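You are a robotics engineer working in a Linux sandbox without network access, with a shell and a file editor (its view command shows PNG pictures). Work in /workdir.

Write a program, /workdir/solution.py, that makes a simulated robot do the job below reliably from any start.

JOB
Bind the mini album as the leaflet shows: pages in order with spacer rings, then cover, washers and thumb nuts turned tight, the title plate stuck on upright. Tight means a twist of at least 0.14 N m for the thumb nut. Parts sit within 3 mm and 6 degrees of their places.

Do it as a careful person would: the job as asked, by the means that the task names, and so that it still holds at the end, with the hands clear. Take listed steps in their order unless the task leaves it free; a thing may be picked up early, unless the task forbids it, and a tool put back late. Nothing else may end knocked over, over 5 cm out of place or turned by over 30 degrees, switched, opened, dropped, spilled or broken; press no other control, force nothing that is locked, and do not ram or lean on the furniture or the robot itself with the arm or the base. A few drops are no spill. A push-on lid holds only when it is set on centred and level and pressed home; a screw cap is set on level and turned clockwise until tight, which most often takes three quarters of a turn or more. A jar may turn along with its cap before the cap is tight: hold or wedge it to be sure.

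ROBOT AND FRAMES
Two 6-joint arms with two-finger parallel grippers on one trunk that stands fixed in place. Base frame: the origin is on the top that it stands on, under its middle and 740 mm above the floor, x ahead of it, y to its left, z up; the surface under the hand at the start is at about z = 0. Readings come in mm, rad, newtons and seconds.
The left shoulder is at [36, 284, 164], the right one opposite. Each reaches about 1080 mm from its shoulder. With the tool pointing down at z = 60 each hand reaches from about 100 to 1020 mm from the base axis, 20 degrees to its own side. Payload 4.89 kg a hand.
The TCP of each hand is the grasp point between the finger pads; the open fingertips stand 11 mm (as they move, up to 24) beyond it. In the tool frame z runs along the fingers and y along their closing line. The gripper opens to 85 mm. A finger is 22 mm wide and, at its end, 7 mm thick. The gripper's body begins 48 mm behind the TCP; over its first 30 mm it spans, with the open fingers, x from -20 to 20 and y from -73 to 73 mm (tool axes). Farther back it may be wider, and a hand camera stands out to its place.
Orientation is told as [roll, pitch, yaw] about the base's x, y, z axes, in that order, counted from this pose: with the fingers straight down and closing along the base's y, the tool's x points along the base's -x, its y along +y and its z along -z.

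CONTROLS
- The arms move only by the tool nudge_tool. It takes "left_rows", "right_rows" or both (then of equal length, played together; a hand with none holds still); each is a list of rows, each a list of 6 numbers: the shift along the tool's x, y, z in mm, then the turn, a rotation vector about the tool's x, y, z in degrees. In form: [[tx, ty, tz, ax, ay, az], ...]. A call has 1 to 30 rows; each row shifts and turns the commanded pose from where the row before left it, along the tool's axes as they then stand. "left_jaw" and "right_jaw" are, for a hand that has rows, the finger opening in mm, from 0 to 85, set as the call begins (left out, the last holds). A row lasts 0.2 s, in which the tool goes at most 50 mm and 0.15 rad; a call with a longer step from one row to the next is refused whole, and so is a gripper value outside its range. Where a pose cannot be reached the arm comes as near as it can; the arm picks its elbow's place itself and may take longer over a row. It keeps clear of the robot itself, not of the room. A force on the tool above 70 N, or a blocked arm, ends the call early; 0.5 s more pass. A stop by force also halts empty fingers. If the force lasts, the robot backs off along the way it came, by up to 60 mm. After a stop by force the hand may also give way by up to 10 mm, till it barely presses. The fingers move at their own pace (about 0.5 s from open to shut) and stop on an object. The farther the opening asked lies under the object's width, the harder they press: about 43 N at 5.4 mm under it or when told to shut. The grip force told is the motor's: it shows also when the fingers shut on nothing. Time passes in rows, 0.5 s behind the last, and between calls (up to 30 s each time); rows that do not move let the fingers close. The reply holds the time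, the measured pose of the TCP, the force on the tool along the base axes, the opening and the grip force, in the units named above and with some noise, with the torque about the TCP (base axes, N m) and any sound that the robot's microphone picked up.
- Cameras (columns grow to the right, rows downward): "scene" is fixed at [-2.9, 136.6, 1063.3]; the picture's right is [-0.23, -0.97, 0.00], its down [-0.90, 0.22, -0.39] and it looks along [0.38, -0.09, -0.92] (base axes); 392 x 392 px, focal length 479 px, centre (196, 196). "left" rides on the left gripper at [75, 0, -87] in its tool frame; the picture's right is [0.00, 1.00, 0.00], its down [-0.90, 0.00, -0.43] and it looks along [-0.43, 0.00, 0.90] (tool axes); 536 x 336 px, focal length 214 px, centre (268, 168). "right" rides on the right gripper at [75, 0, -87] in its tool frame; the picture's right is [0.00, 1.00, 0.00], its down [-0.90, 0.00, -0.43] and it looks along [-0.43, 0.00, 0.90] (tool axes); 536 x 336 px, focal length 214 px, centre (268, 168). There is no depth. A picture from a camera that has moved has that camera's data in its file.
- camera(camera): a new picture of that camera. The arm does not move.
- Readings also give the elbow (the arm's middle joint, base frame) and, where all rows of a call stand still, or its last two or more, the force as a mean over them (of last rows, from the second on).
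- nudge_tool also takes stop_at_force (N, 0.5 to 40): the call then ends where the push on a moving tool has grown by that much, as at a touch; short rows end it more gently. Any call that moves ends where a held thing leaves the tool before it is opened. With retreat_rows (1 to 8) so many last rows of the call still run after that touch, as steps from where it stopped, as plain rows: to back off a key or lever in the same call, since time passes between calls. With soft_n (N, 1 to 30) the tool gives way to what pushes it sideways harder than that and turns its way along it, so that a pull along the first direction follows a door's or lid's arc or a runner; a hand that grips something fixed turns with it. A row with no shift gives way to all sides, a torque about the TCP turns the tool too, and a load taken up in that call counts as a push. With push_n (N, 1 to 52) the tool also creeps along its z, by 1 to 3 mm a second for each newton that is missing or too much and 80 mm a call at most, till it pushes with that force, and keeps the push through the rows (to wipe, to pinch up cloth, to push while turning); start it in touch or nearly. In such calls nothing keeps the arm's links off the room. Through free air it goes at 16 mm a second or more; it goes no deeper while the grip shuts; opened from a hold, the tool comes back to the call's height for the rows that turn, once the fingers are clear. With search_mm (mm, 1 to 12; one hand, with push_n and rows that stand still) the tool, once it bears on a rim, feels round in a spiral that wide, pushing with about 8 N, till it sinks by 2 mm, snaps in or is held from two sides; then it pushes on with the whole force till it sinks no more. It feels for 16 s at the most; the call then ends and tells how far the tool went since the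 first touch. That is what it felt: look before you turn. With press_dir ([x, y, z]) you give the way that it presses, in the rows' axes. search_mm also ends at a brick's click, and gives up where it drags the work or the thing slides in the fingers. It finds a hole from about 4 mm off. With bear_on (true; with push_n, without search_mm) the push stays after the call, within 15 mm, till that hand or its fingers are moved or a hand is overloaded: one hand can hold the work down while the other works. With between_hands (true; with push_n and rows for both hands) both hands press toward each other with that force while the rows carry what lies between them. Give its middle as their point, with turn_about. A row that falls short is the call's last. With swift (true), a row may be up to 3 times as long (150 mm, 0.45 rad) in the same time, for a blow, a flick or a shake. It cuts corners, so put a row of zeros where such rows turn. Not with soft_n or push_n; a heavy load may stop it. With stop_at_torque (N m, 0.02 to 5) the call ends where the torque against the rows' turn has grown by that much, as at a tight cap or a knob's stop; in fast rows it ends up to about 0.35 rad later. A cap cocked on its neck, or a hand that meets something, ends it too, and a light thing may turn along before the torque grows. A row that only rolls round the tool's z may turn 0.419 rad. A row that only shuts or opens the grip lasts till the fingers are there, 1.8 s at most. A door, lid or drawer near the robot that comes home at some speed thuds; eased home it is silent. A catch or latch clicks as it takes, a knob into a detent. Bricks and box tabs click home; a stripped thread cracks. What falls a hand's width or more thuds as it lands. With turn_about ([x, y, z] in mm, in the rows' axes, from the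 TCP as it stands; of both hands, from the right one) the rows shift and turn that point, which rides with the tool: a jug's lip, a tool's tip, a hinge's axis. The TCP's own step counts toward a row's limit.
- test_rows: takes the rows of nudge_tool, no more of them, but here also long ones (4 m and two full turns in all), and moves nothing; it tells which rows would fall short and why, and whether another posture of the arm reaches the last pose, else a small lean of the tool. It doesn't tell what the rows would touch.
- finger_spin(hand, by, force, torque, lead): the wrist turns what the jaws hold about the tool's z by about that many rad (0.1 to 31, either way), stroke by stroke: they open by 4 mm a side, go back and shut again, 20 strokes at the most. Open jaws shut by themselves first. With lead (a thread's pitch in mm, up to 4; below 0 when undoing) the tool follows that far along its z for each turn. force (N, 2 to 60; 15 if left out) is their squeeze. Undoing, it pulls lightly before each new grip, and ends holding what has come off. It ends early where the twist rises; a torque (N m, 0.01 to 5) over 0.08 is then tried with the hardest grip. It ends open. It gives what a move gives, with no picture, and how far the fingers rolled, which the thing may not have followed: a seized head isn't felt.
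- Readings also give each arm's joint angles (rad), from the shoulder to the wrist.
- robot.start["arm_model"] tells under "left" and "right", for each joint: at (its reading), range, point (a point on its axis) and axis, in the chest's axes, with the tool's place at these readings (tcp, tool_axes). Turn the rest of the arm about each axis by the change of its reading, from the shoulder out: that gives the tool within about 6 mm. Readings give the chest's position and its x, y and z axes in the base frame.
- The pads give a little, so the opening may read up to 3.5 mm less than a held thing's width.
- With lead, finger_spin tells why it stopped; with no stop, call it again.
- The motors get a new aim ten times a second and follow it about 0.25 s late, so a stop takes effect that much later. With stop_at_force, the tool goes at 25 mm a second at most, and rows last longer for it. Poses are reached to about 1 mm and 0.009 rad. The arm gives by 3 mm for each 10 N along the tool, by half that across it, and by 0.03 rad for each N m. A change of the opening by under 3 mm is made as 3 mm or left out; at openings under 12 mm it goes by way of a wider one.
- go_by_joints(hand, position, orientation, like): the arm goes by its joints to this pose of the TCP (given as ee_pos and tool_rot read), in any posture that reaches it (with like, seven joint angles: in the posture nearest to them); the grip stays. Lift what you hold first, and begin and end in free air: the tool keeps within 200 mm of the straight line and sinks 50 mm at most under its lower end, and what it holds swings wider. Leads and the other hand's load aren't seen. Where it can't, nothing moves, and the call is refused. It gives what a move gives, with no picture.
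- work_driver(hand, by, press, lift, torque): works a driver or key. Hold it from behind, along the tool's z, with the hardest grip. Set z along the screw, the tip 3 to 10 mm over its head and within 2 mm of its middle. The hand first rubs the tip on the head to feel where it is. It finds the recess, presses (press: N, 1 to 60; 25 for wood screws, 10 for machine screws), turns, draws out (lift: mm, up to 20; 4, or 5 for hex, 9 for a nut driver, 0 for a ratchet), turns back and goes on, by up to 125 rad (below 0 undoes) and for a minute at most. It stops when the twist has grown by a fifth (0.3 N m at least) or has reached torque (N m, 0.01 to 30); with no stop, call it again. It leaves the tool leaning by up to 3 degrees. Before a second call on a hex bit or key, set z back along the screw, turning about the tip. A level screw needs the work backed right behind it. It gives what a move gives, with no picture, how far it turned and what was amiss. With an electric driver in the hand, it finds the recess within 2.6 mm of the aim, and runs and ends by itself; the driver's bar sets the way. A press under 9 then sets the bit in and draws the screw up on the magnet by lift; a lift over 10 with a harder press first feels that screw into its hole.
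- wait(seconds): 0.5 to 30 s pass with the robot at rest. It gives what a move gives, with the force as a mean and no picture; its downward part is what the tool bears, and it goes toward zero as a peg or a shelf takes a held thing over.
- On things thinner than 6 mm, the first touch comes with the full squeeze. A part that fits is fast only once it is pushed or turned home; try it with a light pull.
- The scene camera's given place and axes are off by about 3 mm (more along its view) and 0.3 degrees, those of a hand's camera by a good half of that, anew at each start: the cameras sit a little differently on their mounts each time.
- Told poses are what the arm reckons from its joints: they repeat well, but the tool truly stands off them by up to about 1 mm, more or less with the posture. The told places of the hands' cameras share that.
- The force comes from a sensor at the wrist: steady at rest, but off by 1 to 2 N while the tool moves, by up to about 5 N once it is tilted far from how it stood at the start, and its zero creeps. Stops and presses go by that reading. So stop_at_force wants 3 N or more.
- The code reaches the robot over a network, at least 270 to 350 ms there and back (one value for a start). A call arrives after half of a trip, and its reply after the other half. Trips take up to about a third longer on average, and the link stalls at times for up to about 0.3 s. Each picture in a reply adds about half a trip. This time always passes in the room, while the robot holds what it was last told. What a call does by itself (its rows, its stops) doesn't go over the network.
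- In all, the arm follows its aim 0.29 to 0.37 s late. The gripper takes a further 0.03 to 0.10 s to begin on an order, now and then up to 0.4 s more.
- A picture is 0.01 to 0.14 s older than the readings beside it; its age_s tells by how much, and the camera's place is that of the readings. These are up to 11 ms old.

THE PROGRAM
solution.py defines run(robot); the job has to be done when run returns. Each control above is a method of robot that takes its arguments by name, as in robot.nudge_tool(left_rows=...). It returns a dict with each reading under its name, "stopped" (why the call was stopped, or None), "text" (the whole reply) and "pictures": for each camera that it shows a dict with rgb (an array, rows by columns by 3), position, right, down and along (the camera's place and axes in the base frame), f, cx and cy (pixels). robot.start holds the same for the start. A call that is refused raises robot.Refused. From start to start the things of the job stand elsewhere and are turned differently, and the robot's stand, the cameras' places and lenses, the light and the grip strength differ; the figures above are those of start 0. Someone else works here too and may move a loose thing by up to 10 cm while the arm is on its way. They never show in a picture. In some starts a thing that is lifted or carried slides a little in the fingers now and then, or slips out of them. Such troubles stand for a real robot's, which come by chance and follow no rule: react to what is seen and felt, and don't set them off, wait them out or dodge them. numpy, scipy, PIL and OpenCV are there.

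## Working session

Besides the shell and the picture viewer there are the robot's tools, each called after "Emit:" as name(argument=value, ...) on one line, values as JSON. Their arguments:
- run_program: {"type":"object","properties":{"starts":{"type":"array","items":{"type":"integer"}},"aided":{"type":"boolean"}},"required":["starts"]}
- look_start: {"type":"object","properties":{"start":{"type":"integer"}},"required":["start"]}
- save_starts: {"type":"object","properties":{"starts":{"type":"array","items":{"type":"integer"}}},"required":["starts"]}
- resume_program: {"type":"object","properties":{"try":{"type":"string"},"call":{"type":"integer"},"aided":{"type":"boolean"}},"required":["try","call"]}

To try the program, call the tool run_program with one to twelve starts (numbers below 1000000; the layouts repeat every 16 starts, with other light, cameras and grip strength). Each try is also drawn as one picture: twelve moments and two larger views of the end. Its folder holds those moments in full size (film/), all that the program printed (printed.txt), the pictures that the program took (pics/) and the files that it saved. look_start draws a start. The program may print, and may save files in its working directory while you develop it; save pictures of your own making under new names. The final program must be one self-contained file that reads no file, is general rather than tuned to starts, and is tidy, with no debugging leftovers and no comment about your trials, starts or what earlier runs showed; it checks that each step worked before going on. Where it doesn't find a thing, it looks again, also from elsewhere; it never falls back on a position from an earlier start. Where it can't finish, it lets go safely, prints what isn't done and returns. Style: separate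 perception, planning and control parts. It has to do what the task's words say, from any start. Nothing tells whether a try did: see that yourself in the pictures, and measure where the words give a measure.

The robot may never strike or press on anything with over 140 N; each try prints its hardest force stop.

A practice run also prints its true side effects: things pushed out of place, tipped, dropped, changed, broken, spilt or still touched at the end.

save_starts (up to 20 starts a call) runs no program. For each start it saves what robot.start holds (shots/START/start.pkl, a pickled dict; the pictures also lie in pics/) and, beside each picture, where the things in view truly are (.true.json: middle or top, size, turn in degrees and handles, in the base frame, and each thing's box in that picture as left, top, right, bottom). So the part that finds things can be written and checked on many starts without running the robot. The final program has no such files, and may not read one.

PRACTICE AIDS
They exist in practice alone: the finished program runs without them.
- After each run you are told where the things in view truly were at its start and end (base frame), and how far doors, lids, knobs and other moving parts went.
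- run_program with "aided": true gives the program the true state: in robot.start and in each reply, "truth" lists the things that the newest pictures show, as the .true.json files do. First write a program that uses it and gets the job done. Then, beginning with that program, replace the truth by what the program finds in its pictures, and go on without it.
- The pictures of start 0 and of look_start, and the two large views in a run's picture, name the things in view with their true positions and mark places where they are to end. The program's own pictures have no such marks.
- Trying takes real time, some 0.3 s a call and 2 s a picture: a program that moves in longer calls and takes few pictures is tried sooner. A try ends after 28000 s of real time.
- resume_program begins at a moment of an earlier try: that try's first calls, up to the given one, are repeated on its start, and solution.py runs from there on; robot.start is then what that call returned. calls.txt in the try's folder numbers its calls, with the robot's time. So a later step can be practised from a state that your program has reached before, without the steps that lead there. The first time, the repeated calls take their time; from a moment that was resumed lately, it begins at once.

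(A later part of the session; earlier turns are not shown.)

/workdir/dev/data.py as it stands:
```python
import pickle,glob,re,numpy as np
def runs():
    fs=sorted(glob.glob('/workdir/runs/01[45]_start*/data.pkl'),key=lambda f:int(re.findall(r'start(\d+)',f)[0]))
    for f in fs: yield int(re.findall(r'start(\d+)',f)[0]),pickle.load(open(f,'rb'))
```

```bash
cd /workdir && cat src/d_planning.py src/e_control.py
```

```text
# ======================================================================================
# Planning: free space
# ======================================================================================

TRAVEL_HEIGHT = 122.0       # TCP height at which the fingers and their load clear the posts
JAW_ROOM = 11.0             # how much wider than a part the fingers stand around it
JOINT_ROOM = 88.0           # how far the middles of the arm's joints keep from the walls and the leaflet


@dataclass
class Block:
    """An upright obstacle whose footprint is a rectangle with rounded corners."""
    pose: Pose
    half: tuple
    top: float
    radius: float = 0.0
    margin: float = 5.0         # the room that the hand likes to leave around it
    is_certain: bool = True

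    def distance(self, points):
        """How far beside it the nearest of those points stays that don't pass over it."""
        beyond = abs(self.pose.inv()(points[points[:, 2] < self.top + 0.5])[:, :2]) - self.half + self.radius
        gaps = np.linalg.norm(np.maximum(beyond, 0), axis=1) + np.minimum(beyond.max(1), 0) - self.radius
        return gaps.min(initial=np.inf)


def blocks_around(part):
    kind, half = part.kind, np.array(part.kind.size[:2]) / 2
    if part.is_level and kind.boxes:
        return [Block(part.pose @ Pose((x, 0, 0)), (a / 2, b / 2), part.pose.p[2] + height) for x, a, b, height in kind.boxes]
    return [Block(flat(part.middle, part.pose.yaw), half, part.heights[1], radius=half[0] * kind.is_round)]


def blocks_under(part):
    """The blocks that a flat part is laid out on: two bars under a long one, else one under its middle."""
    half, top = np.array(part.kind.size[:2]) / 2, part.pose.p[2]
    if half[1] > 50:
        return [Block(part.pose @ Pose((0, y, 0)), (half[0] - 7, 6), top) for y in (-30, 30)]
    return [Block(part.pose, half - 4, top)]


@functools.lru_cache
def hand_points(jaw):
    """Points on the fingers, the gripper's body, the camera and the wrist, in the tool's frame."""
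    def grid(xs, ys, z):
        return [(x, y, z) for x in xs for y in ys]

    points = []
    for z, half, inner, outer in finger_sections(jaw)[:-1]:
        points += grid(np.linspace(-half, half, 5), (-outer, -inner, inner, outer), z)
    points += grid((-20, 0, 20), np.linspace(-73, 73, 7), -48) + grid((50, 75, 102), (-25, 0, 25), -66)
    points += [(radius * math.cos(a), radius * math.sin(a), z)
               for radius, z in ((45, -78), (66, -190)) for a in np.arange(12) * np.pi / 6]
    return np.array(points)


def lowest_point(pose, jaw):
    return pose(hand_points(jaw))[:, 2].min()


class Layout:
    """What is known of the workplace: the board, what stands around it, and the loose and the bound parts."""

    def __init__(self, board):
        self.board = board
        back = board @ BACK_ON_BOARD
        self.loose, self.bound = [], [Sighting(BACK, back)]
        self.fixtures = [Block(board, np.array(BOARD.size[:2]) / 2, BOARD.size[2], margin=3),
                         Block(back, np.array(BACK.size[:2]) / 2 + 6, JIG_TOP),
                         *(Block(back @ Pose((-BACK.seat_x, y, 0)), (4, 4), STUD_TOP + 4, radius=4) for y in (-POST_Y, POST_Y)),
                         Block(board @ Pose((WALL_X + 200, 0, 0)), (200, 1000), 2000, margin=20)]
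        for top in np.arange(10, LEAFLET_HEIGHT + 10, 10):
            depth = WALL_X - LEAFLET_FOOT - LEAFLET_RUN * (top - 10) / LEAFLET_HEIGHT
            self.fixtures.append(Block(board @ Pose((WALL_X - depth / 2, 0, 0)), (depth / 2, LEAFLET_HALF_WIDTH + 3), top, margin=10))
        for side in (-1, 1):        # other people's things lie beside the board
            self.fixtures.append(Block(board @ Pose((0, side * 500, 0)), (220, 135), 120, margin=10, is_certain=False))

    def height_of(self, part):
        """How high a part's middle lies over the place that it would have flat on the floor."""
        return part.middle[2] - part.kind.size[2] / 2 - surface_height(self.board, part.middle)

    def is_on_pedestal(self, part):
        return part.is_level and not isinstance(part.kind, Cylinder) and abs(self.height_of(part) - PEDESTAL) < 3

    def is_in_the_way(self, part):
        return any(covers(other, part.middle, 10) for other in self.loose + self.bound if other is not part)

    def add(self, part):
        self.loose.append(part)
        if self.is_on_pedestal(part):
            self.fixtures += blocks_under(part)

    def obstacles(self, without=None):
        return self.fixtures + [block for part in self.loose + self.bound if part is not without for block in blocks_around(part)]

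    def has_room_for_arm(self, side, pose):
        x, y, z = self.board.inv()(arm_joints(side, pose)).T
        slope = math.atan2(LEAFLET_HEIGHT, LEAFLET_RUN)
        off_leaflet = np.hypot(np.maximum(z * math.cos(slope) - (x - LEAFLET_FOOT) * math.sin(slope), 0),
                               np.maximum(abs(y) - LEAFLET_HALF_WIDTH, 0))
        return min(WALL_X - x.max(), y.min() - WALL_Y, off_leaflet.min()) > JOINT_ROOM

    @property
    def home(self):
        return tool((*self.board.p[:2], 170))

    def route(self, start, goal):
        """Up, across and down again, keeping in front of the leaflet on the way."""
        ends = [pose.at_height(max(pose.p[2], TRAVEL_HEIGHT)) for pose in (start, goal)]
        gates = [pose + self.board.R[:, 0] * min(0, LEAFLET_FOOT - 25 - self.board.inv()(pose.p)[0]) for pose in ends]
        return [ends[0], *gates, ends[1], goal]


def crowding(pose, jaw, blocks):
    """How badly the hand would be hemmed in at a pose; infinite where it would touch something."""
    points, cost = pose(hand_points(jaw)), 0.0
    for block in blocks:
        distance = block.distance(points)
        if distance < 0.7 and block.is_certain:
            return math.inf
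        cost += max(0.0, 1 - distance / block.margin) * (10 if block.is_certain else 1)
    return cost


# ======================================================================================
# Planning: where to look from, how to grasp, where to set down
# ======================================================================================

# Views of the workplace: x and y of the target on the board, distance, yaw, lean, roll.
ALBUM_ORBIT = [(0, 0, 300, 0, 0, 0), (10, 0, 200, -60, 0, 0), (10, 0, 200, -120, 0, 0), (10, 0, 210, 0, -25, 0),
               (10, 0, 200, 0, 0, 20), (10, 0, 200, 0, 15, -20), (10, 0, 200, 60, 0, 0), (10, 0, 200, 120, 0, 0),
               (-20, 250, 310, 90, 15, 0)]
SURVEY = [ALBUM_ORBIT[0], (-170, 0, 300, 0, -25, 0), (-170, -170, 300, -20, -25, 0), (-20, -250, 310, -90, 15, 0),
          (150, -260, 320, -60, 15, 0), *ALBUM_ORBIT[1:-1], (-150, 200, 320, 120, 15, 0), ALBUM_ORBIT[-1],
          (150, 260, 320, 60, 15, 0)]
SECOND_SURVEY = [(x, y, 240, yaw, lean, 0) for x, y, yaw, lean in (
    (100, 130, 0, 0), (110, 300, 45, 10), (220, 290, 80, 10), (-30, 330, 30, -10), (-130, 230, 0, -30),
    (-230, 130, 0, -35), (-90, 80, 0, -10), (-220, -40, 0, -30), (-90, -100, 0, -10), (-200, -200, -20, -25),
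    (-60, -300, -45, 0), (110, -300, -60, 10), (220, -290, -80, 10), (100, -130, 0, 0), (90, 0, 0, 0))]
OVERVIEWS = [tool((380, 40, 320)), tool((380, 160, 340)), tool((380, -80, 340)), tool((450, 40, 380), lean=10)]


def look_pose(target, distance, yaw=0.0, lean=0.0, roll=0.0):
    """Tool pose whose camera has a point in the clear part of its picture."""
    R = tool((0, 0, 0), yaw, lean, roll).R
    return Pose(np.asarray(target) - R @ (CAMERA_ON_TOOL.p + distance * CLEAR_GAZE), R)


def survey_poses(board, views):
    return [look_pose(board((x, y, BOARD.size[2])), *rest) for x, y, *rest in views]


def search_poses(layout, point):
    """Poses with room for the hand from which the surroundings of a point are seen."""
    target = (*point[:2], BOARD.size[2])
    poses = [look_pose(target, 250, yaw, lean) for yaw, lean in
             ((-70, 10), (-35, -20), (0, 10), (0, -25), (35, -20), (70, 10), (115, 20))]
    return [pose for pose in poses if crowding(pose + (0, 0, -20), 85, layout.fixtures) < 1]


def album_poses(album, level):
    """Two poses from which the top of the stack is seen from almost straight above."""
    return [tool(album((30, y, max(level + 80, TRAVEL_HEIGHT))), album.yaw) for y in (28, -28)]


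def park_pose(side, swing=0.0):
    """An arm's waiting pose, high up; a swing inward takes its shoulder out of the other arm's way."""
    x, y, _ = turn("z", -swing) @ (430, -133, 0)
    sign = 1 if side == "left" else -1
    return tool((60 + x, sign * (420 + y), 600), -sign * swing)


@dataclass(eq=False)
class Grasp:
    """A way to take a part: the tool's yaw and lean, and how far toward the camera the part lies in the fingers."""
    part: Sighting
    floor: float
    yaw: float
    lean: float = 0.0
    shift: float = 0.0
    miss: tuple = (0, 0, 0)     # how far off its planned pose the tool stood when the fingers closed

    @property
    def opening(self):
        return self.part.kind.grip_width + JAW_ROOM

    @property
    def is_square(self):
        """Whether the tool stands at right angles to the part's face."""
        return not isinstance(self.part.kind, Cylinder) or (self.part.is_level and not self.lean)

    @property
    def frame(self):
        """The part's pose, with a round one counted as turned with the tool."""
        part = self.part
        return part.pose @ flat((0, 0, 0), (self.yaw - part.pose.yaw) * (part.kind.is_round and self.is_square))

    @property
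    def pose(self):
        kind, frame = self.part.kind, self.frame
        if self.is_square:
            heading = 0 if kind.is_round else math.copysign(90, wrap(self.yaw - frame.yaw))
            pose = frame @ tool((kind.grip_x, 0, kind.grip_tips + tip_length(kind.grip_width)), heading)
        else:
            pose = tool(self.part.middle, self.yaw, self.lean)
        pose = pose @ Pose((-self.shift, 0, 0))
        too_low = max(0.0, self.floor + 1.3 - lowest_point(pose, kind.grip_width))
        return pose @ Pose((0, 0, too_low / pose.R[2, 2]))

    @property
    def hold(self):
        """The part's pose in the tool's frame."""
        return (self.pose @ Pose(self.miss)).inv() @ self.frame

    @property
    def laying_lean(self):
        """The tool's lean at which the part, when it is let go, comes nearest to falling the right way up."""
        return min((0, -20, 20, -45), key=lambda lean: self.laid_tilt(lean) + abs(lean) / 10)

    def laid_tilt(self, lean):
        return max(35.0, self.part.kind.tilt(tool((0, 0, 0), lean=lean) @ self.hold))

    @property
    def suits_album(self):
        """A ring has to sit toward the pads' front edge, which else would meet the page's photo."""
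        is_centred = 1 <= self.shift <= 4 if self.part.kind is RING else self.shift == 0
        return is_centred and self.is_square

    def look_poses(self, is_cramped):
        return [self.pose @ Pose((0 if is_cramped else -45, 0, -95)), self.pose + (0, 0, 35)]


def grasp_options(part):
    """The yaws and leans that a part can be taken with, each with the shifts to try."""
    kind = part.kind
    if not kind.is_round:
        return [(wrap(part.pose.yaw + side), 0, (0,)) for side in (90, -90)]
    if isinstance(kind, Cylinder) and 15 < part.pose.tilt < 165:
        axis = math.degrees(math.atan2(part.pose.R[1, 2], part.pose.R[0, 2]))
        return [(wrap(axis + aside + about), 0, range(-8, 9, 2)) for aside in (0, -10, 10, -20, 20) for about in (0, 180)]
    options = [(yaw, 0, (1.5, 4, -5, 6.5) if kind is RING else (0, -4, 4)) for yaw in range(-150, 151, 15)]
    if isinstance(kind, Cylinder):      # leaning pads reach low only at one corner
        leans = (-18, 18, 35) if part.pose.tilt > 90 else (-18, 18)
        options += [(yaw, lean, (math.copysign(7, lean),)) for lean in leans for yaw in range(-150, 151, 30)]
    return options


def plan_grasps(layout, part):
    """For each yaw and lean that leaves the hand room, the best grasp of a part; the best of all first."""
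    blocks, ground = layout.obstacles(without=part), surface_height(layout.board, part.middle)
    floors = [ground] + [part.heights[0]] * int(part.heights[0] > ground + 3)

    def cost(grasp):
        return (crowding(grasp.pose, grasp.opening, blocks) + abs(grasp.yaw - 1) / 60 + abs(grasp.lean) / 3
                + 0.7 * abs(grasp.shift) + 15 * (not grasp.suits_album) + 20 * abs(grasp.hold.R[1, 2])
                + grasp.laid_tilt(grasp.laying_lean) + 5 * (grasp.floor > ground))

    ranked = [min(((cost(g), g) for g in (Grasp(part, floor, yaw, lean, shift) for floor in floors for shift in shifts)), key=first)
              for yaw, lean, shifts in grasp_options(part)]
    return [grasp for price, grasp in sorted(ranked, key=first) if price < math.inf]


def plan_set_downs(layout, grasp):
    """Tool poses that leave a held part lying: on the pedestal that it came from, or on a free spot of the board."""
    kind, hold = grasp.part.kind, grasp.hold
    if layout.is_on_pedestal(grasp.part):
        return [grasp.pose]
    blocks, ranked = layout.obstacles(), []
    for yaw in (0,) if kind.is_round else (math.copysign(90, grasp.yaw), 0):
        R = tool((0, 0, 0), yaw, grasp.laying_lean).R
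        held = Sighting(kind, Pose(R=R) @ hold)
        lowest = min(lowest_point(Pose(R=R), kind.grip_width), held.heights[0])
        rim = held.pose(kind.edges_seen_from(np.array([0, 0, 1000.0]))["point"][::3]) * (1, 1, 0)
        for x, y in itertools.product(range(-110, 111, 20), range(-190, 191, 20)):
            spot = layout.board((x, y, BOARD.size[2] + 1)) - held.middle * (1, 1, 0)
            room = min(block.distance(spot + rim) for block in blocks)
            pose = Pose(spot - (0, 0, lowest), R)
            ranked.append((crowding(pose, grasp.opening, blocks) - min(room, 42) + math.hypot(x + 70, y) / 30, pose))
    return [pose for cost, pose in sorted(ranked, key=first)[:12] if cost < math.inf]


# ======================================================================================
# Control: one arm
# ======================================================================================

STILL = [0.0] * 6
MOST_ROWS = 30
GIVE = 0.25         # mm that the arm yields along the tool for each newton


class Mishap(Exception):
    """Something went wrong that another attempt may mend."""


class Arm:
    """Moves an arm through poses of the base frame, keeping track of its commanded pose."""

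    def __init__(self, robot, side):
        self.robot, self.side, self.reply = robot, side, robot.start
        self.aim = self.pose
        self.calibration = Calibration()

    def reading(self, name):
        return self.reply[f"{self.side}_{name}"]

    @property
    def pose(self):
        return Pose(self.reading("ee_pos"), Rotation.from_euler("xyz", self.reading("tool_rot")).as_matrix() @ FINGERS_DOWN)

    @property
    def opening(self):
        return self.reading("gripper_width")

    def look(self):
        picture = self.robot.camera(camera=self.side)["pictures"][self.side]
        return View(picture, self.pose.p, self.opening, self.calibration)

    def rows_along(self, path, step=45.0, swing=0.13):
        """Rows that lead through poses in straight lines; large turns go by way of yaw 0, not of 180."""
        rows, start = [], self.aim
        for goal in path:
            halfway = [tool((start.p + goal.p) / 2, (start.yaw + goal.yaw) / 2)] * (abs(start.yaw - goal.yaw) > 150)
            for end in halfway + [goal]:
                shift, twist = start.R.T @ (end.p - start.p), spin_vector(start.R.T @ end.R)
                count = math.ceil(max(np.linalg.norm(shift) / step, np.linalg.norm(twist) / swing) - 1e-6)
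                rows += [np.r_[spin(twist * i / count).T @ shift / count, np.degrees(twist) / count].tolist()
                         for i in range(count)]
                start = end
        return rows or [STILL]

    def can_reach(self, *path):
        try:
            reply = self.robot.test_rows(**{f"{self.side}_rows": self.rows_along(path, 400, 1.5)})
        except self.robot.Refused:
            return False
        return "every row is in reach" in reply["text"]

    def play(self, rows, jaw=None, **options):
        """Run rows; gives the reason if they were stopped."""
        if jaw is not None:
            options[f"{self.side}_jaw"] = float(np.clip(jaw, 0, 85))
        for n in range(0, len(rows), MOST_ROWS):
            self.reply = self.robot.nudge_tool(**{f"{self.side}_rows": rows[n:n + MOST_ROWS]}, **options)
            if self.reply["stopped"]:
                break
        return self.reply["stopped"]

    def give_up_move(self, reason):
        self.aim = self.pose
        raise Mishap(f"the {self.side} arm stopped: {reason}")

    def move(self, *path, jaw=None, step=45.0):
        """Go through poses where nothing is to be touched."""
        goal = path[-1]
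        for way in (path, [goal]):
            stop = self.play(self.rows_along(way, step) + [STILL], jaw)
            error, twist = self.pose.p - goal.p, spin_vector(self.pose.R @ goal.R.T)
            miss = max(*abs(error), *abs(twist) * 100)
            if stop or not 3 < miss < 8 or np.linalg.norm(self.reading("ft_force")) > 7:
                break
            self.aim = self.pose
        if stop or miss > 3:
            self.give_up_move(stop or "it fell short")
        gain = 0.2 * (np.linalg.norm(self.reading("ft_force")) < 2.5)
        self.aim = Pose(goal.p + gain * error, spin(gain * twist) @ goal.R)

    def lower(self, z, step=0.6, force=3.0):
        """Go straight down to a height, by steps that set the pace; tells whether something was touched."""
        if z > self.aim.p[2]:
            return False
        stop = self.play(self.rows_along([self.aim.at_height(z)], step), stop_at_force=force)
        if stop and "as much" not in stop:
            self.give_up_move(stop)
        self.aim = self.aim.at_height(self.pose.p[2] if stop else z)
        return bool(stop)

    def set_jaw(self, opening):
        if self.play([STILL] * 3, opening):
            self.aim = self.pose

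    def push(self, rows, force):
        """Run rows that end where they began while bearing down with a force."""
        stop = self.play(rows, push_n=force)
        if stop:
            self.give_up_move(stop)
        self.aim = self.aim.at_height(self.pose.p[2] - GIVE * force)

    def bear_down(self, depth):
        """Press for a while by aiming under the surface that the tool touches; gives the force."""
        deep = self.aim + (0, 0, -depth)
        stop = self.play(self.rows_along([deep], 0.8) + [STILL] * 17)
        if stop:
            self.give_up_move(stop)
        self.aim = deep
        return self.reading("ft_force")[2]

    def weigh(self):
        """The downward force on the tool at rest."""
        self.play([STILL] * 4)
        return -self.reading("ft_force")[2]

    def spin(self, pitch, home):
        """Turn a nut clockwise stroke by stroke, then the open hand back to a pose; tells whether the twist rose."""
        self.reply = self.robot.finger_spin(hand=self.side, by=31, force=15, torque=0.2, lead=pitch)
        stop, wound = self.reply["stopped"], 90 - wrap(self.pose.yaw + 90)
        self.play([[0, 0, 0, 0, 0, -wound / 15]] * 15)
        self.aim = self.pose
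        self.move(home)
        return bool(stop)


# ======================================================================================
# Control: handling the parts
# ======================================================================================

FIRM_GRIP = 16.0
WIGGLE_RADII = (1.2, 1.6, 2.2, 2.8, 1.6, 3.4, 2.2, 1.2)
SEAT_LEEWAY = 1.1
ASTRIDE = 12.0      # opening at which the fingertips stand on either side of a post
THREAD_PITCH = 0.8
BEARING_TWIST, FINAL_TWIST = 0.16, 0.25     # N m
STICKING_DEPTH, LEAST_STICKING_FORCE = 9.0, 8.0


def is_gripping(arm, kind):
    return abs(arm.opening - kind.grip_width) < 2


def take(arm, grasp):
    """Lower the open fingers around a part, close them and check that it is between them."""
    pose, kind = grasp.pose, grasp.part.kind
    arm.move(pose + (0, 0, kind.size[2] + 8))
    if arm.lower(pose.p[2], step=2.0, force=5) and arm.aim.p[2] > pose.p[2] + 1:
        raise Mishap("the fingers met something on their way down")
    if kind is PLATE:
        arm.set_jaw(kind.grip_width + 4)
    for squeeze in kind.squeezes:
        arm.set_jaw(kind.grip_width - squeeze)
        if arm.reading("grip_force") > FIRM_GRIP:
            break
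    if not is_gripping(arm, kind):
        arm.set_jaw(grasp.opening)
        raise Mishap("the fingers didn't close on it")
    grasp.miss = pose.inv()(arm.pose.p) * (1, 0, 1)


def let_go(arm, kind):
    arm.set_jaw(kind.grip_width + 8)
    arm.move(arm.aim @ Pose((0, 0, -25)))


def wiggle(arm, radius):
    """Circle under a light push, so that a part caught on a post's end or shoulder drops over it."""
    t = np.arange(21)
    spiral = np.minimum(t / 18 * radius, (20 - t) / 2)[:, None] * np.column_stack([np.cos(0.9 * t), np.sin(0.9 * t)])
    arm.push([[*shift, 0, 0, 0, 0] for shift in np.diff(spiral, axis=0).tolist()], 2.5)


def check_grip(arm, kind):
    if not is_gripping(arm, kind):
        raise Mishap("it has left the fingers")


def slide_on(arm, kind, ledges, seat):
    """Lower the held part over the posts, past ledges that it may catch on, to its seat; all are TCP heights."""
    weight, leeway = arm.weigh(), SEAT_LEEWAY
    for radius in WIGGLE_RADII:
        any(arm.lower(z + 2.5, step=2.5, force=5) or arm.lower(z - 3.5) for z in (*ledges, seat))
        check_grip(arm, kind)
        gap = arm.aim.p[2] - seat
        if gap < leeway:
            return
        leeway += 0.9 * (gap < 4)
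        wiggle(arm, radius)
    caught = arm.aim
    arm.move(caught + (0, 0, 4))
    if arm.weigh() - weight < 0.8:
        raise Mishap("it doesn't slide down the posts")
    arm.lower(caught.p[2])      # the album hangs on it, so it has taken hold


def rub_down(arm, pose):
    """Rub down what has caught on a post, with the fingertips astride it; at a pose they meet it when it is seated."""
    for radius in WIGGLE_RADII[:3]:
        if not arm.lower(pose.p[2] - 1, step=1.2) or arm.aim.p[2] < pose.p[2] + SEAT_LEEWAY:
            return
        wiggle(arm, radius)


def twist(arm, pose, torque):
    """Grip a nut hard and give it one slow stroke; tells whether the twist rose to a torque."""
    arm.move(pose @ Pose(R=turn("z", -30)), jaw=NUT.grip_width + JAW_ROOM)
    arm.set_jaw(0)
    stop = arm.play([[0, 0, 0, 0, 0, 2.0]] * MOST_ROWS, stop_at_torque=torque) if is_gripping(arm, NUT) else None
    arm.aim = arm.pose
    arm.set_jaw(NUT.grip_width + JAW_ROOM)
    return "torque grew" in (stop or "")


def tighten(arm, pose):
    """Turn a nut till it bears, and on to the final twist or as far as the pads hold; tells whether it bore."""
    if not any(twist(arm, pose, BEARING_TWIST) for _ in range(3)):
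        return False
    twist(arm, pose, FINAL_TWIST)
    return True


def press_on(arm, point, yaw):
    """Press on a point with one fingertip's edge, and come off it slowly: glue clings to a flat tip that lifts fast."""
    _, _, _, edge = finger_sections(0)[0]
    pose = tool(point, yaw, roll=8) @ Pose((0, edge, -tip_length(0)))
    arm.move(pose + (0, 0, 12), jaw=0)
    is_pressed = arm.lower(pose.p[2] + 3, step=2.5) or arm.lower(pose.p[2] - 3)
    is_pressed = is_pressed and arm.bear_down(STICKING_DEPTH) > LEAST_STICKING_FORCE
    arm.move(pose + (0, 0, 2), step=0.3)
    if not is_pressed:
        raise Mishap("it wasn't felt under the fingertip")
```

```bash
cd /workdir && cat src/f_job.py; cat dev/t7.py
```

```text
# ======================================================================================
# The job
# ======================================================================================

ATTEMPTS = 9


class Unfinished(Exception):
    """The job can't be taken any further."""


class Job:
    """Works through the leaflet with one arm at a time, while the other waits out of the way."""

    def __init__(self, robot):
        self.arm, self.other = Arm(robot, "left"), Arm(robot, "right")
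        self.other_swing = 0
        self.sheet, *self.to_do = leaflet_steps()       # the uppermost flat part, and what is to come
        self.nuts = [step for step in self.to_do if step.kind is NUT]
        self.layout = self.album = self.grasp = None
        self.is_upset = self.is_offered = False         # a mishap is to be mended; the part has been brought to its seat

    def run(self):
        if not self.layout:
            self.find_workplace()
        while self.to_do:
            step = self.to_do[0]
            self.bind(step)
            self.layout.bound.append(Sighting(step.kind, self.album @ step.seat))
            if step is self.nuts[-1]:
                self.check_nuts()
            print(f"bound: {self.to_do.pop(0)}")

    # -- the two arms

    def travel(self, goal, jaw=None):
        self.arm.move(*self.layout.route(self.arm.aim, goal), jaw=jaw)

    def can_reach(self, *path):
        has_room = not self.layout or all(self.layout.has_room_for_arm(self.arm.side, pose) for pose in path)
        return has_room and self.arm.can_reach(*path)

    def swing_other(self, swing):
        if swing != self.other_swing:
            self.travel(self.layout.home)
            self.other.move(park_pose(self.other.side, swing))
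            self.other_swing = swing

    def use_arm(self, side):
        if side != self.arm.side:
            self.swing_other(0)
            self.travel(self.layout.home)
            self.arm.move(park_pose(self.arm.side))
            self.arm, self.other = self.other, self.arm
            self.arm.move(self.layout.home + (40, 0, 80))
            if not self.arm.calibration.done:
                calibrate(self.look_from(survey_poses(self.layout.board, ALBUM_ORBIT)))
            self.measure_album()

    # -- looking

    def look_from(self, poses):
        """Pictures from those of some poses high over the work that the arm can reach."""
        views = []
        for pose in poses:
            way_back = [self.layout.home] if self.layout else []
            for path in ([pose], way_back + [pose])[:1 + len(way_back)]:
                if self.can_reach(*path, *way_back):
                    self.arm.move(*path, jaw=85)
                    views.append(self.arm.look())
                    break
        return views

    def find_workplace(self):
        self.other.move(self.other.aim.at_height(400), park_pose(self.other.side))
        self.arm.move(self.arm.aim.at_height(max(self.arm.aim.p[2], 320)))
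        views, board = [], None
        for pose in OVERVIEWS:
            if board is None:
                views += self.look_from([pose])
                board = find_board(views)
        if board is None:
            raise Unfinished("the board with the back cover isn't to be seen")
        views += self.look_from(survey_poses(board, SURVEY))
        if not calibrate(views):
            views += self.look_from(survey_poses(board, SECOND_SURVEY))
            calibrate(views)
        self.layout = Layout(refine_board(board, views))
        self.album = self.layout.bound[0].pose @ self.sheet.seat.inv()
        self.take_stock(views, self.layout.board.p, 450)
        self.arm.move(self.layout.home)
        self.measure_album()

    def missing_kinds(self):
        """Kinds of which fewer parts are known than are still to be bound."""
        return [kind for kind in LOOSE_KINDS
                if sum(p.kind is kind for p in self.layout.loose) < sum(s.kind is kind for s in self.to_do)]

    def take_stock(self, views, middle, half):
        """Add the missing parts that some views show around a point to the layout."""
        layout = self.layout
        for strays in (False, True):
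            found = Search(views, layout.board, middle, half, layout.bound + layout.loose).run(self.missing_kinds(), strays)
            for part in sorted(found, key=lambda p: -p.score - 0.2 * (surface_height(layout.board, p.middle) > 0)):
                if part.kind in self.missing_kinds():
                    layout.add(part)

    def search(self, poses, middle, half):
        self.swing_other(0)
        self.travel(self.layout.home)
        views = self.look_from(poses)
        self.arm.move(self.layout.home)
        self.take_stock(views, middle, half)

    def search_near(self, place):
        self.search(search_poses(self.layout, place), place, 180)

    def search_everywhere(self, views):
        self.use_arm("left")
        self.search(survey_poses(self.layout.board, views), self.layout.board.p, 480)

    def look_for(self, kind):
        """The loose parts of a kind: first those that lie on other things, then the surest and nearest."""
        for views in (None, SURVEY, SECOND_SURVEY):
            if views:
                self.search_everywhere(views)
            parts = [p for p in self.layout.loose if p.kind is kind]
            if parts:
                return sorted(parts, key=lambda p: (not self.layout.is_in_the_way(p), not p.is_level, p.score < 0.7,
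                                                    apart(p.middle, self.album.p)))
        raise Unfinished(f"no loose {kind.name} is to be seen")

    def view_album(self):
        views = []
        for pose in sorted(album_poses(self.album, self.sheet.seat.p[2]), key=lambda p: apart(p.p, self.arm.aim.p)):
            self.travel(pose, jaw=70)
            views.append(self.arm.look())
        return views

    def fit_seated(self, step, views):
        """A part's sighting at its seat, or None if it isn't seen there."""
        seat = self.album.at_height(0) @ step.seat
        part = fit(step.kind, seat, views, (2, 2, 1, 0, 0, 2 * (not step.kind.is_round)), skip="hole")
        is_there = (is_sure(part, 0.5) and np.linalg.norm(part.pose.p - seat.p) < 2.5
                    and abs(wrap(part.pose.yaw - seat.yaw)) < 4)
        return part if is_there else None

    def measure_album(self, views=None):
        """Measure where the posts stand from the uppermost flat part."""
        views, guess = views or self.view_album(), self.album.at_height(0) @ self.sheet.seat
        fits = [fit(self.sheet.kind, guess, views, (5, 5, 1, 0, 0, 3), spans, skip="hole") for spans in ((4, 3, 2, 2), (9, 6, 4, 2))]
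        sheet = max(fits, key=lambda s: s.score)
        if is_sure(sheet, 0.55):
            self.album = sheet.pose @ self.sheet.seat.inv()

    def is_bound(self, step):
        views = self.view_album()
        if step.kind.is_round or step.kind is PLATE:
            self.measure_album(views)
        part = self.fit_seated(step, views)
        if not part:
            views = self.look_from([look_pose(self.album(step.seat.p), 190, yaw) for yaw in (-50, 50)])
            part = self.fit_seated(step, views)
        if part and not step.kind.is_round and step.kind is not PLATE:
            self.sheet = step
        self.measure_album(views)
        return bool(part) and (step.kind is not PLATE or (fills_frame(part.pose, views) and is_upright(part.pose, views)))

    # -- fetching

    def reachable_grasp(self, grasps, step):
        """The first grasp that the working arm can look at, reach and bring to the album, with its look poses."""
        route = self.layout.route
        for grasp in grasps:
            over_album = (self.album @ step.seat @ grasp.hold.inv()).at_height(TRAVEL_HEIGHT)
            goal = over_album if grasp.suits_album else self.layout.home
            for is_cramped in (False, True):
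                far, near = grasp.look_poses(is_cramped)
                if crowding(far, grasp.opening, self.layout.fixtures) < 3 + 10 * is_cramped and self.can_reach(
                        *route(self.arm.aim, far), near, grasp.pose, *route(grasp.pose, goal)):
                    return grasp, is_cramped
        return None

    def choose_grasp(self, step):
        """Choose a part, an arm and a grasp, and bring that arm into play."""
        parts = self.look_for(step.kind)
        plans = functools.lru_cache(functools.partial(plan_grasps, self.layout))
        turns = [(side, swing) for side in ("left", "right") for swing in (0, 45)]
        for side, swing in turns:
            self.use_arm(side)
            self.swing_other(swing)
            for part in parts:
                choice = self.reachable_grasp(plans(part), step)
                if choice:
                    return choice
        self.layout.loose.remove(parts[0])
        raise Mishap("neither hand can get at it")

    def fetch(self, step):
        """Look closely at a part, pick it up and keep the grasp."""
        grasp, is_cramped = self.choose_grasp(step)
        first_seen, views = grasp.part, []
        self.layout.loose.remove(first_seen)
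        for n, spans in enumerate(((7, 5, 3, 2), (4, 3, 2, 2))):
            pose = grasp.look_poses(is_cramped)[n]
            self.arm.move(*([pose] if views else self.layout.route(self.arm.aim, pose)), jaw=grasp.opening)
            views.append(self.arm.look())
            grasp.part = fit_again(grasp.part, views, spans)
            if not is_sure(grasp.part, 0.6 if grasp.is_square else 0.35) or apart(grasp.part.middle, first_seen.middle) > 6:
                self.search_near(first_seen.middle)
                raise Mishap("it isn't where it was seen")
        if not grasp.part.is_level:
            grasp = next((g for g in plan_grasps(self.layout, grasp.part)
                          if abs(g.yaw - grasp.yaw) < 30 and g.lean == grasp.lean), grasp)
        self.grasp = grasp
        take(self.arm, grasp)

    def set_down(self):
        """Lay the held part down."""
        grasp, kind = self.grasp, self.grasp.part.kind
        for pose in plan_set_downs(self.layout, grasp):
            above = pose + (0, 0, 20)
            if self.can_reach(*self.layout.route(self.arm.aim, above), pose):
                self.travel(above)
                self.arm.lower(pose.p[2] - (0.5 if kind is PLATE else 3), step=0.8)
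                self.arm.move(self.arm.aim + (0, 0, 0.5))
                let_go(self.arm, kind)
                return
        raise Unfinished(f"there is no place to set down the {kind.name}")

    def recover(self, step):
        """Get the hand free after a mishap; tells whether the part could be settled on its seat, or else finds it."""
        grasp, was_offered = self.grasp, self.is_offered
        self.arm.set_jaw(None)
        if grasp and is_gripping(self.arm, grasp.part.kind):
            self.set_down()
            was_offered = False
        elif grasp:
            let_go(self.arm, grasp.part.kind)
        self.grasp, self.is_offered, last_place = None, False, self.arm.aim.p
        if was_offered:
            self.settle(step)
        is_bound = self.is_bound(step)
        if not is_bound and (grasp or was_offered):
            self.search_near(last_place)
            if step.kind in self.missing_kinds():
                self.search_everywhere(SURVEY)
        self.is_upset = False
        return is_bound

    # -- binding

    def checked_hold(self):
        """Where the part sits in the fingers by a new picture."""
        kind, hold = self.grasp.part.kind, self.grasp.hold
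        part = fit_in_hand(kind, hold, self.arm.look())
        if not is_gripping(self.arm, kind) or part.score < 0.4 or np.linalg.norm(part.pose.p - hold.p) > 1.8:
            raise Mishap("it has shifted in the fingers")
        return part.pose

    def put_on(self, step):
        """Carry the held part to the album and let it go on its seat."""
        arm, kind, seat = self.arm, step.kind, self.album @ step.seat
        self.travel((seat @ self.grasp.hold.inv()).at_height(TRAVEL_HEIGHT))
        seated = seat @ self.checked_hold().inv()
        rise = seated.p[2] - step.seat.p[2]
        self.is_offered = True
        if kind is PLATE:
            arm.move(seated + (0, 0, 4))
            arm.lower(seated.p[2] - 0.7)
        else:
            arm.move(seated.at_height(STUD_TOP + rise + 2.5))
            ledges = [STUD_TOP + rise, SHAFT_TOP + rise]
            if kind is NUT:
                slide_on(arm, kind, ledges[:1], THREAD_START + rise)
            else:       # under a washer the fingertips reach the cover first, and it drops the rest of the way
                slide_on(arm, kind, ledges, seated.p[2] - kind.grip_tips * (kind is WASHER))
        check_grip(arm, kind)
        self.grasp = None
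        if kind is NUT:
            self.screw_down(step)
        let_go(arm, kind)
        if kind is PLATE:
            self.stick_on(step)

    def nut_pose(self, step):
        return tool(self.album(step.seat.p + (0, 0, NUT.grip_tips + tip_length(NUT.grip_width))), self.album.yaw)

    def screw_down(self, step):
        pose = self.nut_pose(step)
        for _ in range(7):
            if self.arm.spin(THREAD_PITCH, pose + (0, 0, 2.5)) and tighten(self.arm, pose):
                return
        raise Unfinished(f"the {step} doesn't turn tight")

    def check_nuts(self):
        """Try both nuts again, since drawing one tight can slacken the other."""
        for step in self.nuts:
            self.travel(self.nut_pose(step), jaw=NUT.grip_width + JAW_ROOM)
            if not tighten(self.arm, self.nut_pose(step)):
                self.screw_down(step)

    def stick_on(self, step):
        self.arm.set_jaw(0)
        press_on(self.arm, self.album(step.seat.p + (0, 0, PLATE.size[2])), self.album.yaw)

    def settle(self, step):
        """Finish the work on a part that was let go at its seat, in case it is there."""
        if step.kind is PLATE:
            self.travel(self.arm.aim.at_height(TRAVEL_HEIGHT))
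            self.stick_on(step)
        elif step.kind is NUT:
            self.travel(self.nut_pose(step) + (0, 0, 4), jaw=NUT.grip_width + JAW_ROOM)
            self.arm.set_jaw(NUT.grip_width - 8)
            if is_gripping(self.arm, NUT):
                self.screw_down(step)
            let_go(self.arm, NUT)
        else:
            for y in (step.seat.p[1],) if step.kind.is_round else (POST_Y, -POST_Y):
                pose = tool(self.album((0, y, step.seat.p[2] + step.kind.rise + tip_length(ASTRIDE))), self.album.yaw)
                self.travel(pose.at_height(TRAVEL_HEIGHT), jaw=ASTRIDE)
                rub_down(self.arm, pose)

    def bind(self, step):
        """Bring a part to its seat and see that it is there, mending mishaps on the way."""
        self.is_offered = False
        for _ in range(ATTEMPTS):
            try:
                if self.is_upset and self.recover(step):
                    return
                self.fetch(step)
                if not self.grasp.suits_album:
                    raise Mishap("it has to be laid down and taken anew")
                self.put_on(step)
                if self.is_bound(step):
                    return
                raise Mishap("it isn't seen on its seat")
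            except Mishap as mishap:
                print(f"{step}: {mishap}")
                self.is_upset = True
        raise Unfinished(f"the {step} couldn't be bound")

    def withdraw(self):
        """Let go of whatever is held and take the hand clear of the work."""
        if self.layout:
            if self.grasp and is_gripping(self.arm, self.grasp.part.kind):
                self.set_down()
            self.travel(self.layout.home + (0, 0, 100), jaw=60)


def run(robot):
    job = Job(robot)
    for stage in (job.run, job.withdraw):
        try:
            stage()
        except (Unfinished, Mishap, robot.Refused) as reason:
            print(f"Stopped: {reason}")
    print("Not done: " + "; ".join(map(str, job.to_do)) if job.to_do else "The album is bound.")
# replays the first survey of runs: ordinary + stray search, then strays for all kinds (expects none), plate check
exec(open('/workdir/dev/lib.py').read())
import re
from multiprocessing import Pool
def one(run):
    cv2.setNumThreads(1)
    V=load(run);L=open(f'/workdir/runs/{run}/log.txt').read()
    S=[v for v in V[:next(i for i,v in enumerate(V) if v.tag=='view_album')]]
    t=time.time();board=refine_board(find_board(S[:1]) or find_board(S),S)
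    job=Job.__new__(Job);job.layout=Layout(board);job.sheet,*job.to_do=leaflet_steps()
    job.take_stock(S,board.p,450);t1=time.time()-t
    extra=Search(S,board,board.p,450,job.layout.bound+job.layout.loose).run(LOOSE_KINDS,True)
    f=lambda P:[(p.kind.name[-4:],*map(int,p.middle),round(p.score,2),int(p.pose.tilt)) for p in P]
    old=re.search(r'stock \[(.*)\] missing (.*)',L)
    return f"{run} {len(job.layout.loose)} (was {old[1].count('(')}) {t1:.0f}s/{time.time()-t:.0f}s missing {[k.name for k in job.missing_kinds()]} tilted {f([p for p in job.layout.loose if not p.is_level])} extra {f(extra)}"
runs=sorted(d.split('/')[-1] for r in sys.argv[1:] for d in glob.glob(f'/workdir/runs/{r}*'))
with Pool(4) as p:
    for l in p.imap(one,runs): print(l)
```

```bash
cd /workdir && grep -n "def " src_039/c_perception.py | tail -15; sed -n '/^def dark_holes/,/^def best_views/p' src_039/c_perception.py; sed -n '/^def fit_tilted\|^def fit_leaning\|^def fit_lying_disc/,$p' src_039/c_perception.py | head -120; cat dev/lib.py
```

```text
303:def behind_leaflet(board, view, point):
312:def is_upright(plate, views):
319:def fit_flat_part(kind, yaw, place, floor, views):
330:def fit_lying_disc(place, floor, views):
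336:def fit_tilted_disc(place, floor, views):
345:def fit_again(part, views, spans=(4, 3, 2, 2)):
351:def fit_in_hand(kind, hold, view):
358:def covers(sighting, point, margin=0.0):
367:def is_sure(sighting, least=0.6):
371:def clusters(points, reach=5.0):
381:def find_parts(views, board, kinds, middle, half, known=(), tilted=False):
386:    def witnesses(point):
389:    def is_new(point):
392:    def accept(sightings, least):
397:    def fits(fit_part, places):
def dark_holes(view, middle, half, z):
    """Places where a small dark spot lies in a wood or brass coloured face."""
    light = np.log(np.maximum(plan_view(view, view.tone[..., :2].mean(2), middle, half, z, cv2.INTER_CUBIC), 0) + 12)
    light = cv2.GaussianBlur(light, None, 0.9)
    face = plan_view(view, is_coloured(view, "wood", "yellow", "cream"), middle, half, z)
    around = [np.roll(light, (round(5.2 * math.sin(a)), round(5.2 * math.cos(a))), (0, 1))
              for a in np.arange(8) * np.pi / 4]
    return peaks((np.min(around, axis=0) - light) * (cv2.blur(face, (13, 13)) > 0.7), 0.09, view, middle, half, z)


def best_views(views, point, count=5):
def fit_lying_disc(place, floor, views):
    """Best fit of a ring or a nut that lies on its face with its hole at a place."""
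    return max((fit(kind, flat((*place[:2], floor)), views, (3, 3, 3, 0, 0, 0)) for kind in (RING, NUT)),
               key=lambda s: s.score)


def fit_tilted_disc(place, floor, views):
    """Best fit of a ring or a nut that leans on something or stands on its rim, with its hole at a place."""
    axes = [(45, heading) for heading in range(0, 360, 60)] + [(90, heading) for heading in range(0, 360, 40)]
    fits = [fit(kind, flat(place, heading) @ Pose(R=turn("y", tilt)) @ Pose((0, 0, -kind.size[2])),
                views, (5, 5, 5, 25, 25, 0), spans=(4, 3)) for kind in (RING, NUT) for tilt, heading in axes]
    fits = [fit(s.kind, s.pose, views, (3, 3, 3, 15, 15, 0)) for s in sorted(fits, key=lambda s: -s.score)[:4]]
    return max(fits, key=lambda s: s.score * (1 < s.middle[2] - floor < s.kind.size[0]))


def fit_again(part, views, spans=(4, 3, 2, 2)):
    """A part's pose measured anew near where it was seen."""
    lean = 15 * (not part.is_level)
    return fit(part.kind, part.pose, views, (4, 4, 1 + lean / 5, lean, lean, 4 * (not part.kind.is_round)), spans)


def fit_in_hand(kind, hold, view):
    """Where a held part sits in the tool's frame, given about where it should."""
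    part = fit(kind, view.tool @ hold, [view], (2, 2, 0, 0, 0, 0 if kind.is_round else 0.5), spans=(5, 3, 2, 2))
    part.pose = view.tool.inv() @ part.pose
    return part


def covers(sighting, point, margin=0.0):
    """Whether a point lies over a part's footprint."""
    x, y, _ = sighting.pose.inv()((*point[:2], sighting.pose.p[2]))
    size = sighting.kind.size
    if sighting.kind.is_round:
        return math.hypot(x, y) < size[0] / 2 + margin
    return abs(x) < size[0] / 2 + margin and abs(y) < size[1] / 2 + margin


def is_sure(sighting, least=0.6):
    return sighting.score > least and sighting.seen > 0.6 and min(sighting.shares.values()) > least - 0.2


def clusters(points, reach=5.0):
    """Middles and sizes of the groups that points form, the largest first."""
    groups = []
    for near in sorted(np.linalg.norm(points[:, None] - points, axis=2) < reach, key=lambda row: -row.sum()):
        middle = points[near].mean(0)
        if all(np.linalg.norm(middle - other) > reach for other, _ in groups):
            groups.append((middle, near.sum()))
    return groups


def find_parts(views, board, kinds, middle, half, known=(), tilted=False):
    """Loose parts of some kinds in a square around a point, apart from the known things."""
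    found = []
    top = board.p[2] + BOARD.size[2]

    def witnesses(point):
        return best_views([v for v in views if not behind_leaflet(board, v, point)], point)

    def is_new(point):
        return max(abs(point[:2] - middle[:2])) < half and not any(covers(s, point, 2) for s in [*known, *found])

    def accept(sightings, least):
        for sighting in sorted(sightings, key=lambda s: -s.score):
            if is_sure(sighting, least) and is_new(sighting.middle):
                found.append(sighting)

    def fits(fit_part, places):
        return [fit_part(p, surface_height(board, p), witnesses(p)) for p in places if is_new(p) and witnesses(p)]

    for kind, view in itertools.product([k for k in LOOSE_KINDS if k in kinds and k.colour], views):
        for place, yaw in colour_blobs(view, kind, top + PEDESTAL / 2 + kind.rise):
            if not behind_leaflet(board, view, place):
                accept(fits(functools.partial(fit_flat_part, kind, yaw), [place]), 0.55)
    if RING not in kinds and NUT not in kinds:
        return found

    holes = [(view.camera.p, spot) for view in views for spot in dark_holes(view, middle, half + 20, top + 5)
             if is_new(spot) and not behind_leaflet(board, view, spot - (0, 0, top + 5))]
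    eyes, spots = np.reshape(holes, (-1, 2, 3)).transpose(1, 0, 2)
    rays = (spots - eyes) / np.linalg.norm(spots - eyes, axis=1, keepdims=True)
    heights = np.array([surface_height(board, spot) + 9 for spot in spots])
    groups = clusters(eyes + rays * ((heights - eyes[:, 2]) / rays[:, 2])[:, None])[:80]
    accept(fits(fit_lying_disc, [place for place, votes in groups if len(witnesses(place)) <= 3 * votes]), 0.6)
    if tilted:
        i, j = np.nonzero(np.triu(np.linalg.norm(spots[:, None] - spots, axis=2) < 25, 1))
        gap, sine, along, _ = crossing(eyes[i], rays[i], eyes[j], rays[j])
        groups = clusters((eyes[i] + rays[i] * along[:, None])[(abs(gap) < 2) & (sine > 0.15)])
        accept(fits(fit_tilted_disc, [p for p, _ in groups if 4 < p[2] - surface_height(board, p) < 18]), 0.6)
    return found
import glob,sys,time
sys.path.insert(0,'/workdir/dev')
for f in sorted(glob.glob('/workdir/src/[a-z]_*.py')): exec(compile(open(f).read(),f,'exec'))
from data import *
from mont import mont
np.set_printoptions(suppress=True,linewidth=200,precision=2)
def views(d,side,cal=None):
    cal=cal or Calibration();V=[]
    for x in d['D']:
        if x['side']==side:
            v=View(x['pic'],x['tool'][0],x['jaw'],cal);v.tag=x['tag'];v.truth=x['truth'];V.append(v)
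    return V
def iscal(v): return isinstance(v.tag,str) and v.tag[:3] in('cal','ove')
def calviews(s,d,side):
    sh,p,R=pickle.load(open('/workdir/dev/cal.pkl','rb'))[s,side]
    return views(d,side,Calibration(sh,Pose(p,R),True))
def patch(v,pose,hx,hy,res):
    xs=hx-(np.arange(int(2*hx/res))+.5)*res;ys=hy-(np.arange(int(2*hy/res))+.5)*res
    X,Y=np.meshgrid(xs,ys,indexing='ij');uv=v.project(pose(np.stack([X,Y,0*X],-1)))
    return v.sample(v.rgb,uv,cv2.INTER_CUBIC),v.sample(v.free,uv,cv2.INTER_NEAREST)>0

def kind_of(t,B):
    n=t['name']
    if 'page' in n:
        r=np.array(t['centre'][:2])-B[:2]
        return PAGES[int(np.argmin([apart(r,q) for q in((15,-255),(-90,255),(115,255),(-90,-255))]))]
    return {'spacer ring':RING,'thumb nut':NUT,'flower washer':WASHER,'album front cover':COVER,'title plate':PLATE}.get(n)
def true_pose(t): return flat((*t['centre'][:2],t['foot_top_z'][0]))
def pairs(V):
    return [(a,b) for a,b in zip(V,V[1:]) if a.tag[0]=='c1' and b.tag[0]=='c2']

def load(run):
    D=pickle.load(open(glob.glob(f'/workdir/runs/{run}*/views.pkl')[0] if '_' not in run else f'/workdir/runs/{run}/views.pkl','rb'));V=[]
    last={d['side']:d['cal'] for d in D}
    for n,d in enumerate(D):
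        c=last[d['side']];d['pic']['rgb']=cv2.imdecode(d['pic']['rgb'],1)
        v=View(d['pic'],d['tool'][0],d['jaw'],Calibration(c[0],Pose(c[1],c[2]),True));v.d=d;v.n=n;v.truth=d['truth'];v.tag=d['tag'];V.append(v)
    return V
def overlay(v,kind,pose,scale=2,col=(255,0,0),im=None):
    if im is None: im=cv2.resize(v.rgb,None,fx=scale,fy=scale,interpolation=cv2.INTER_CUBIC)[...,::-1].copy()
    for e in kind.edges_seen_from(pose.inv()(v.camera.p)):
        q=(v.project(pose(e['point']))+0.5)*scale-0.5;cv2.circle(im,tuple(int(round(k)) for k in q),1,col,-1)
    return im
KIND={k.name:k for k in LOOSE_KINDS+[BACK]}
```

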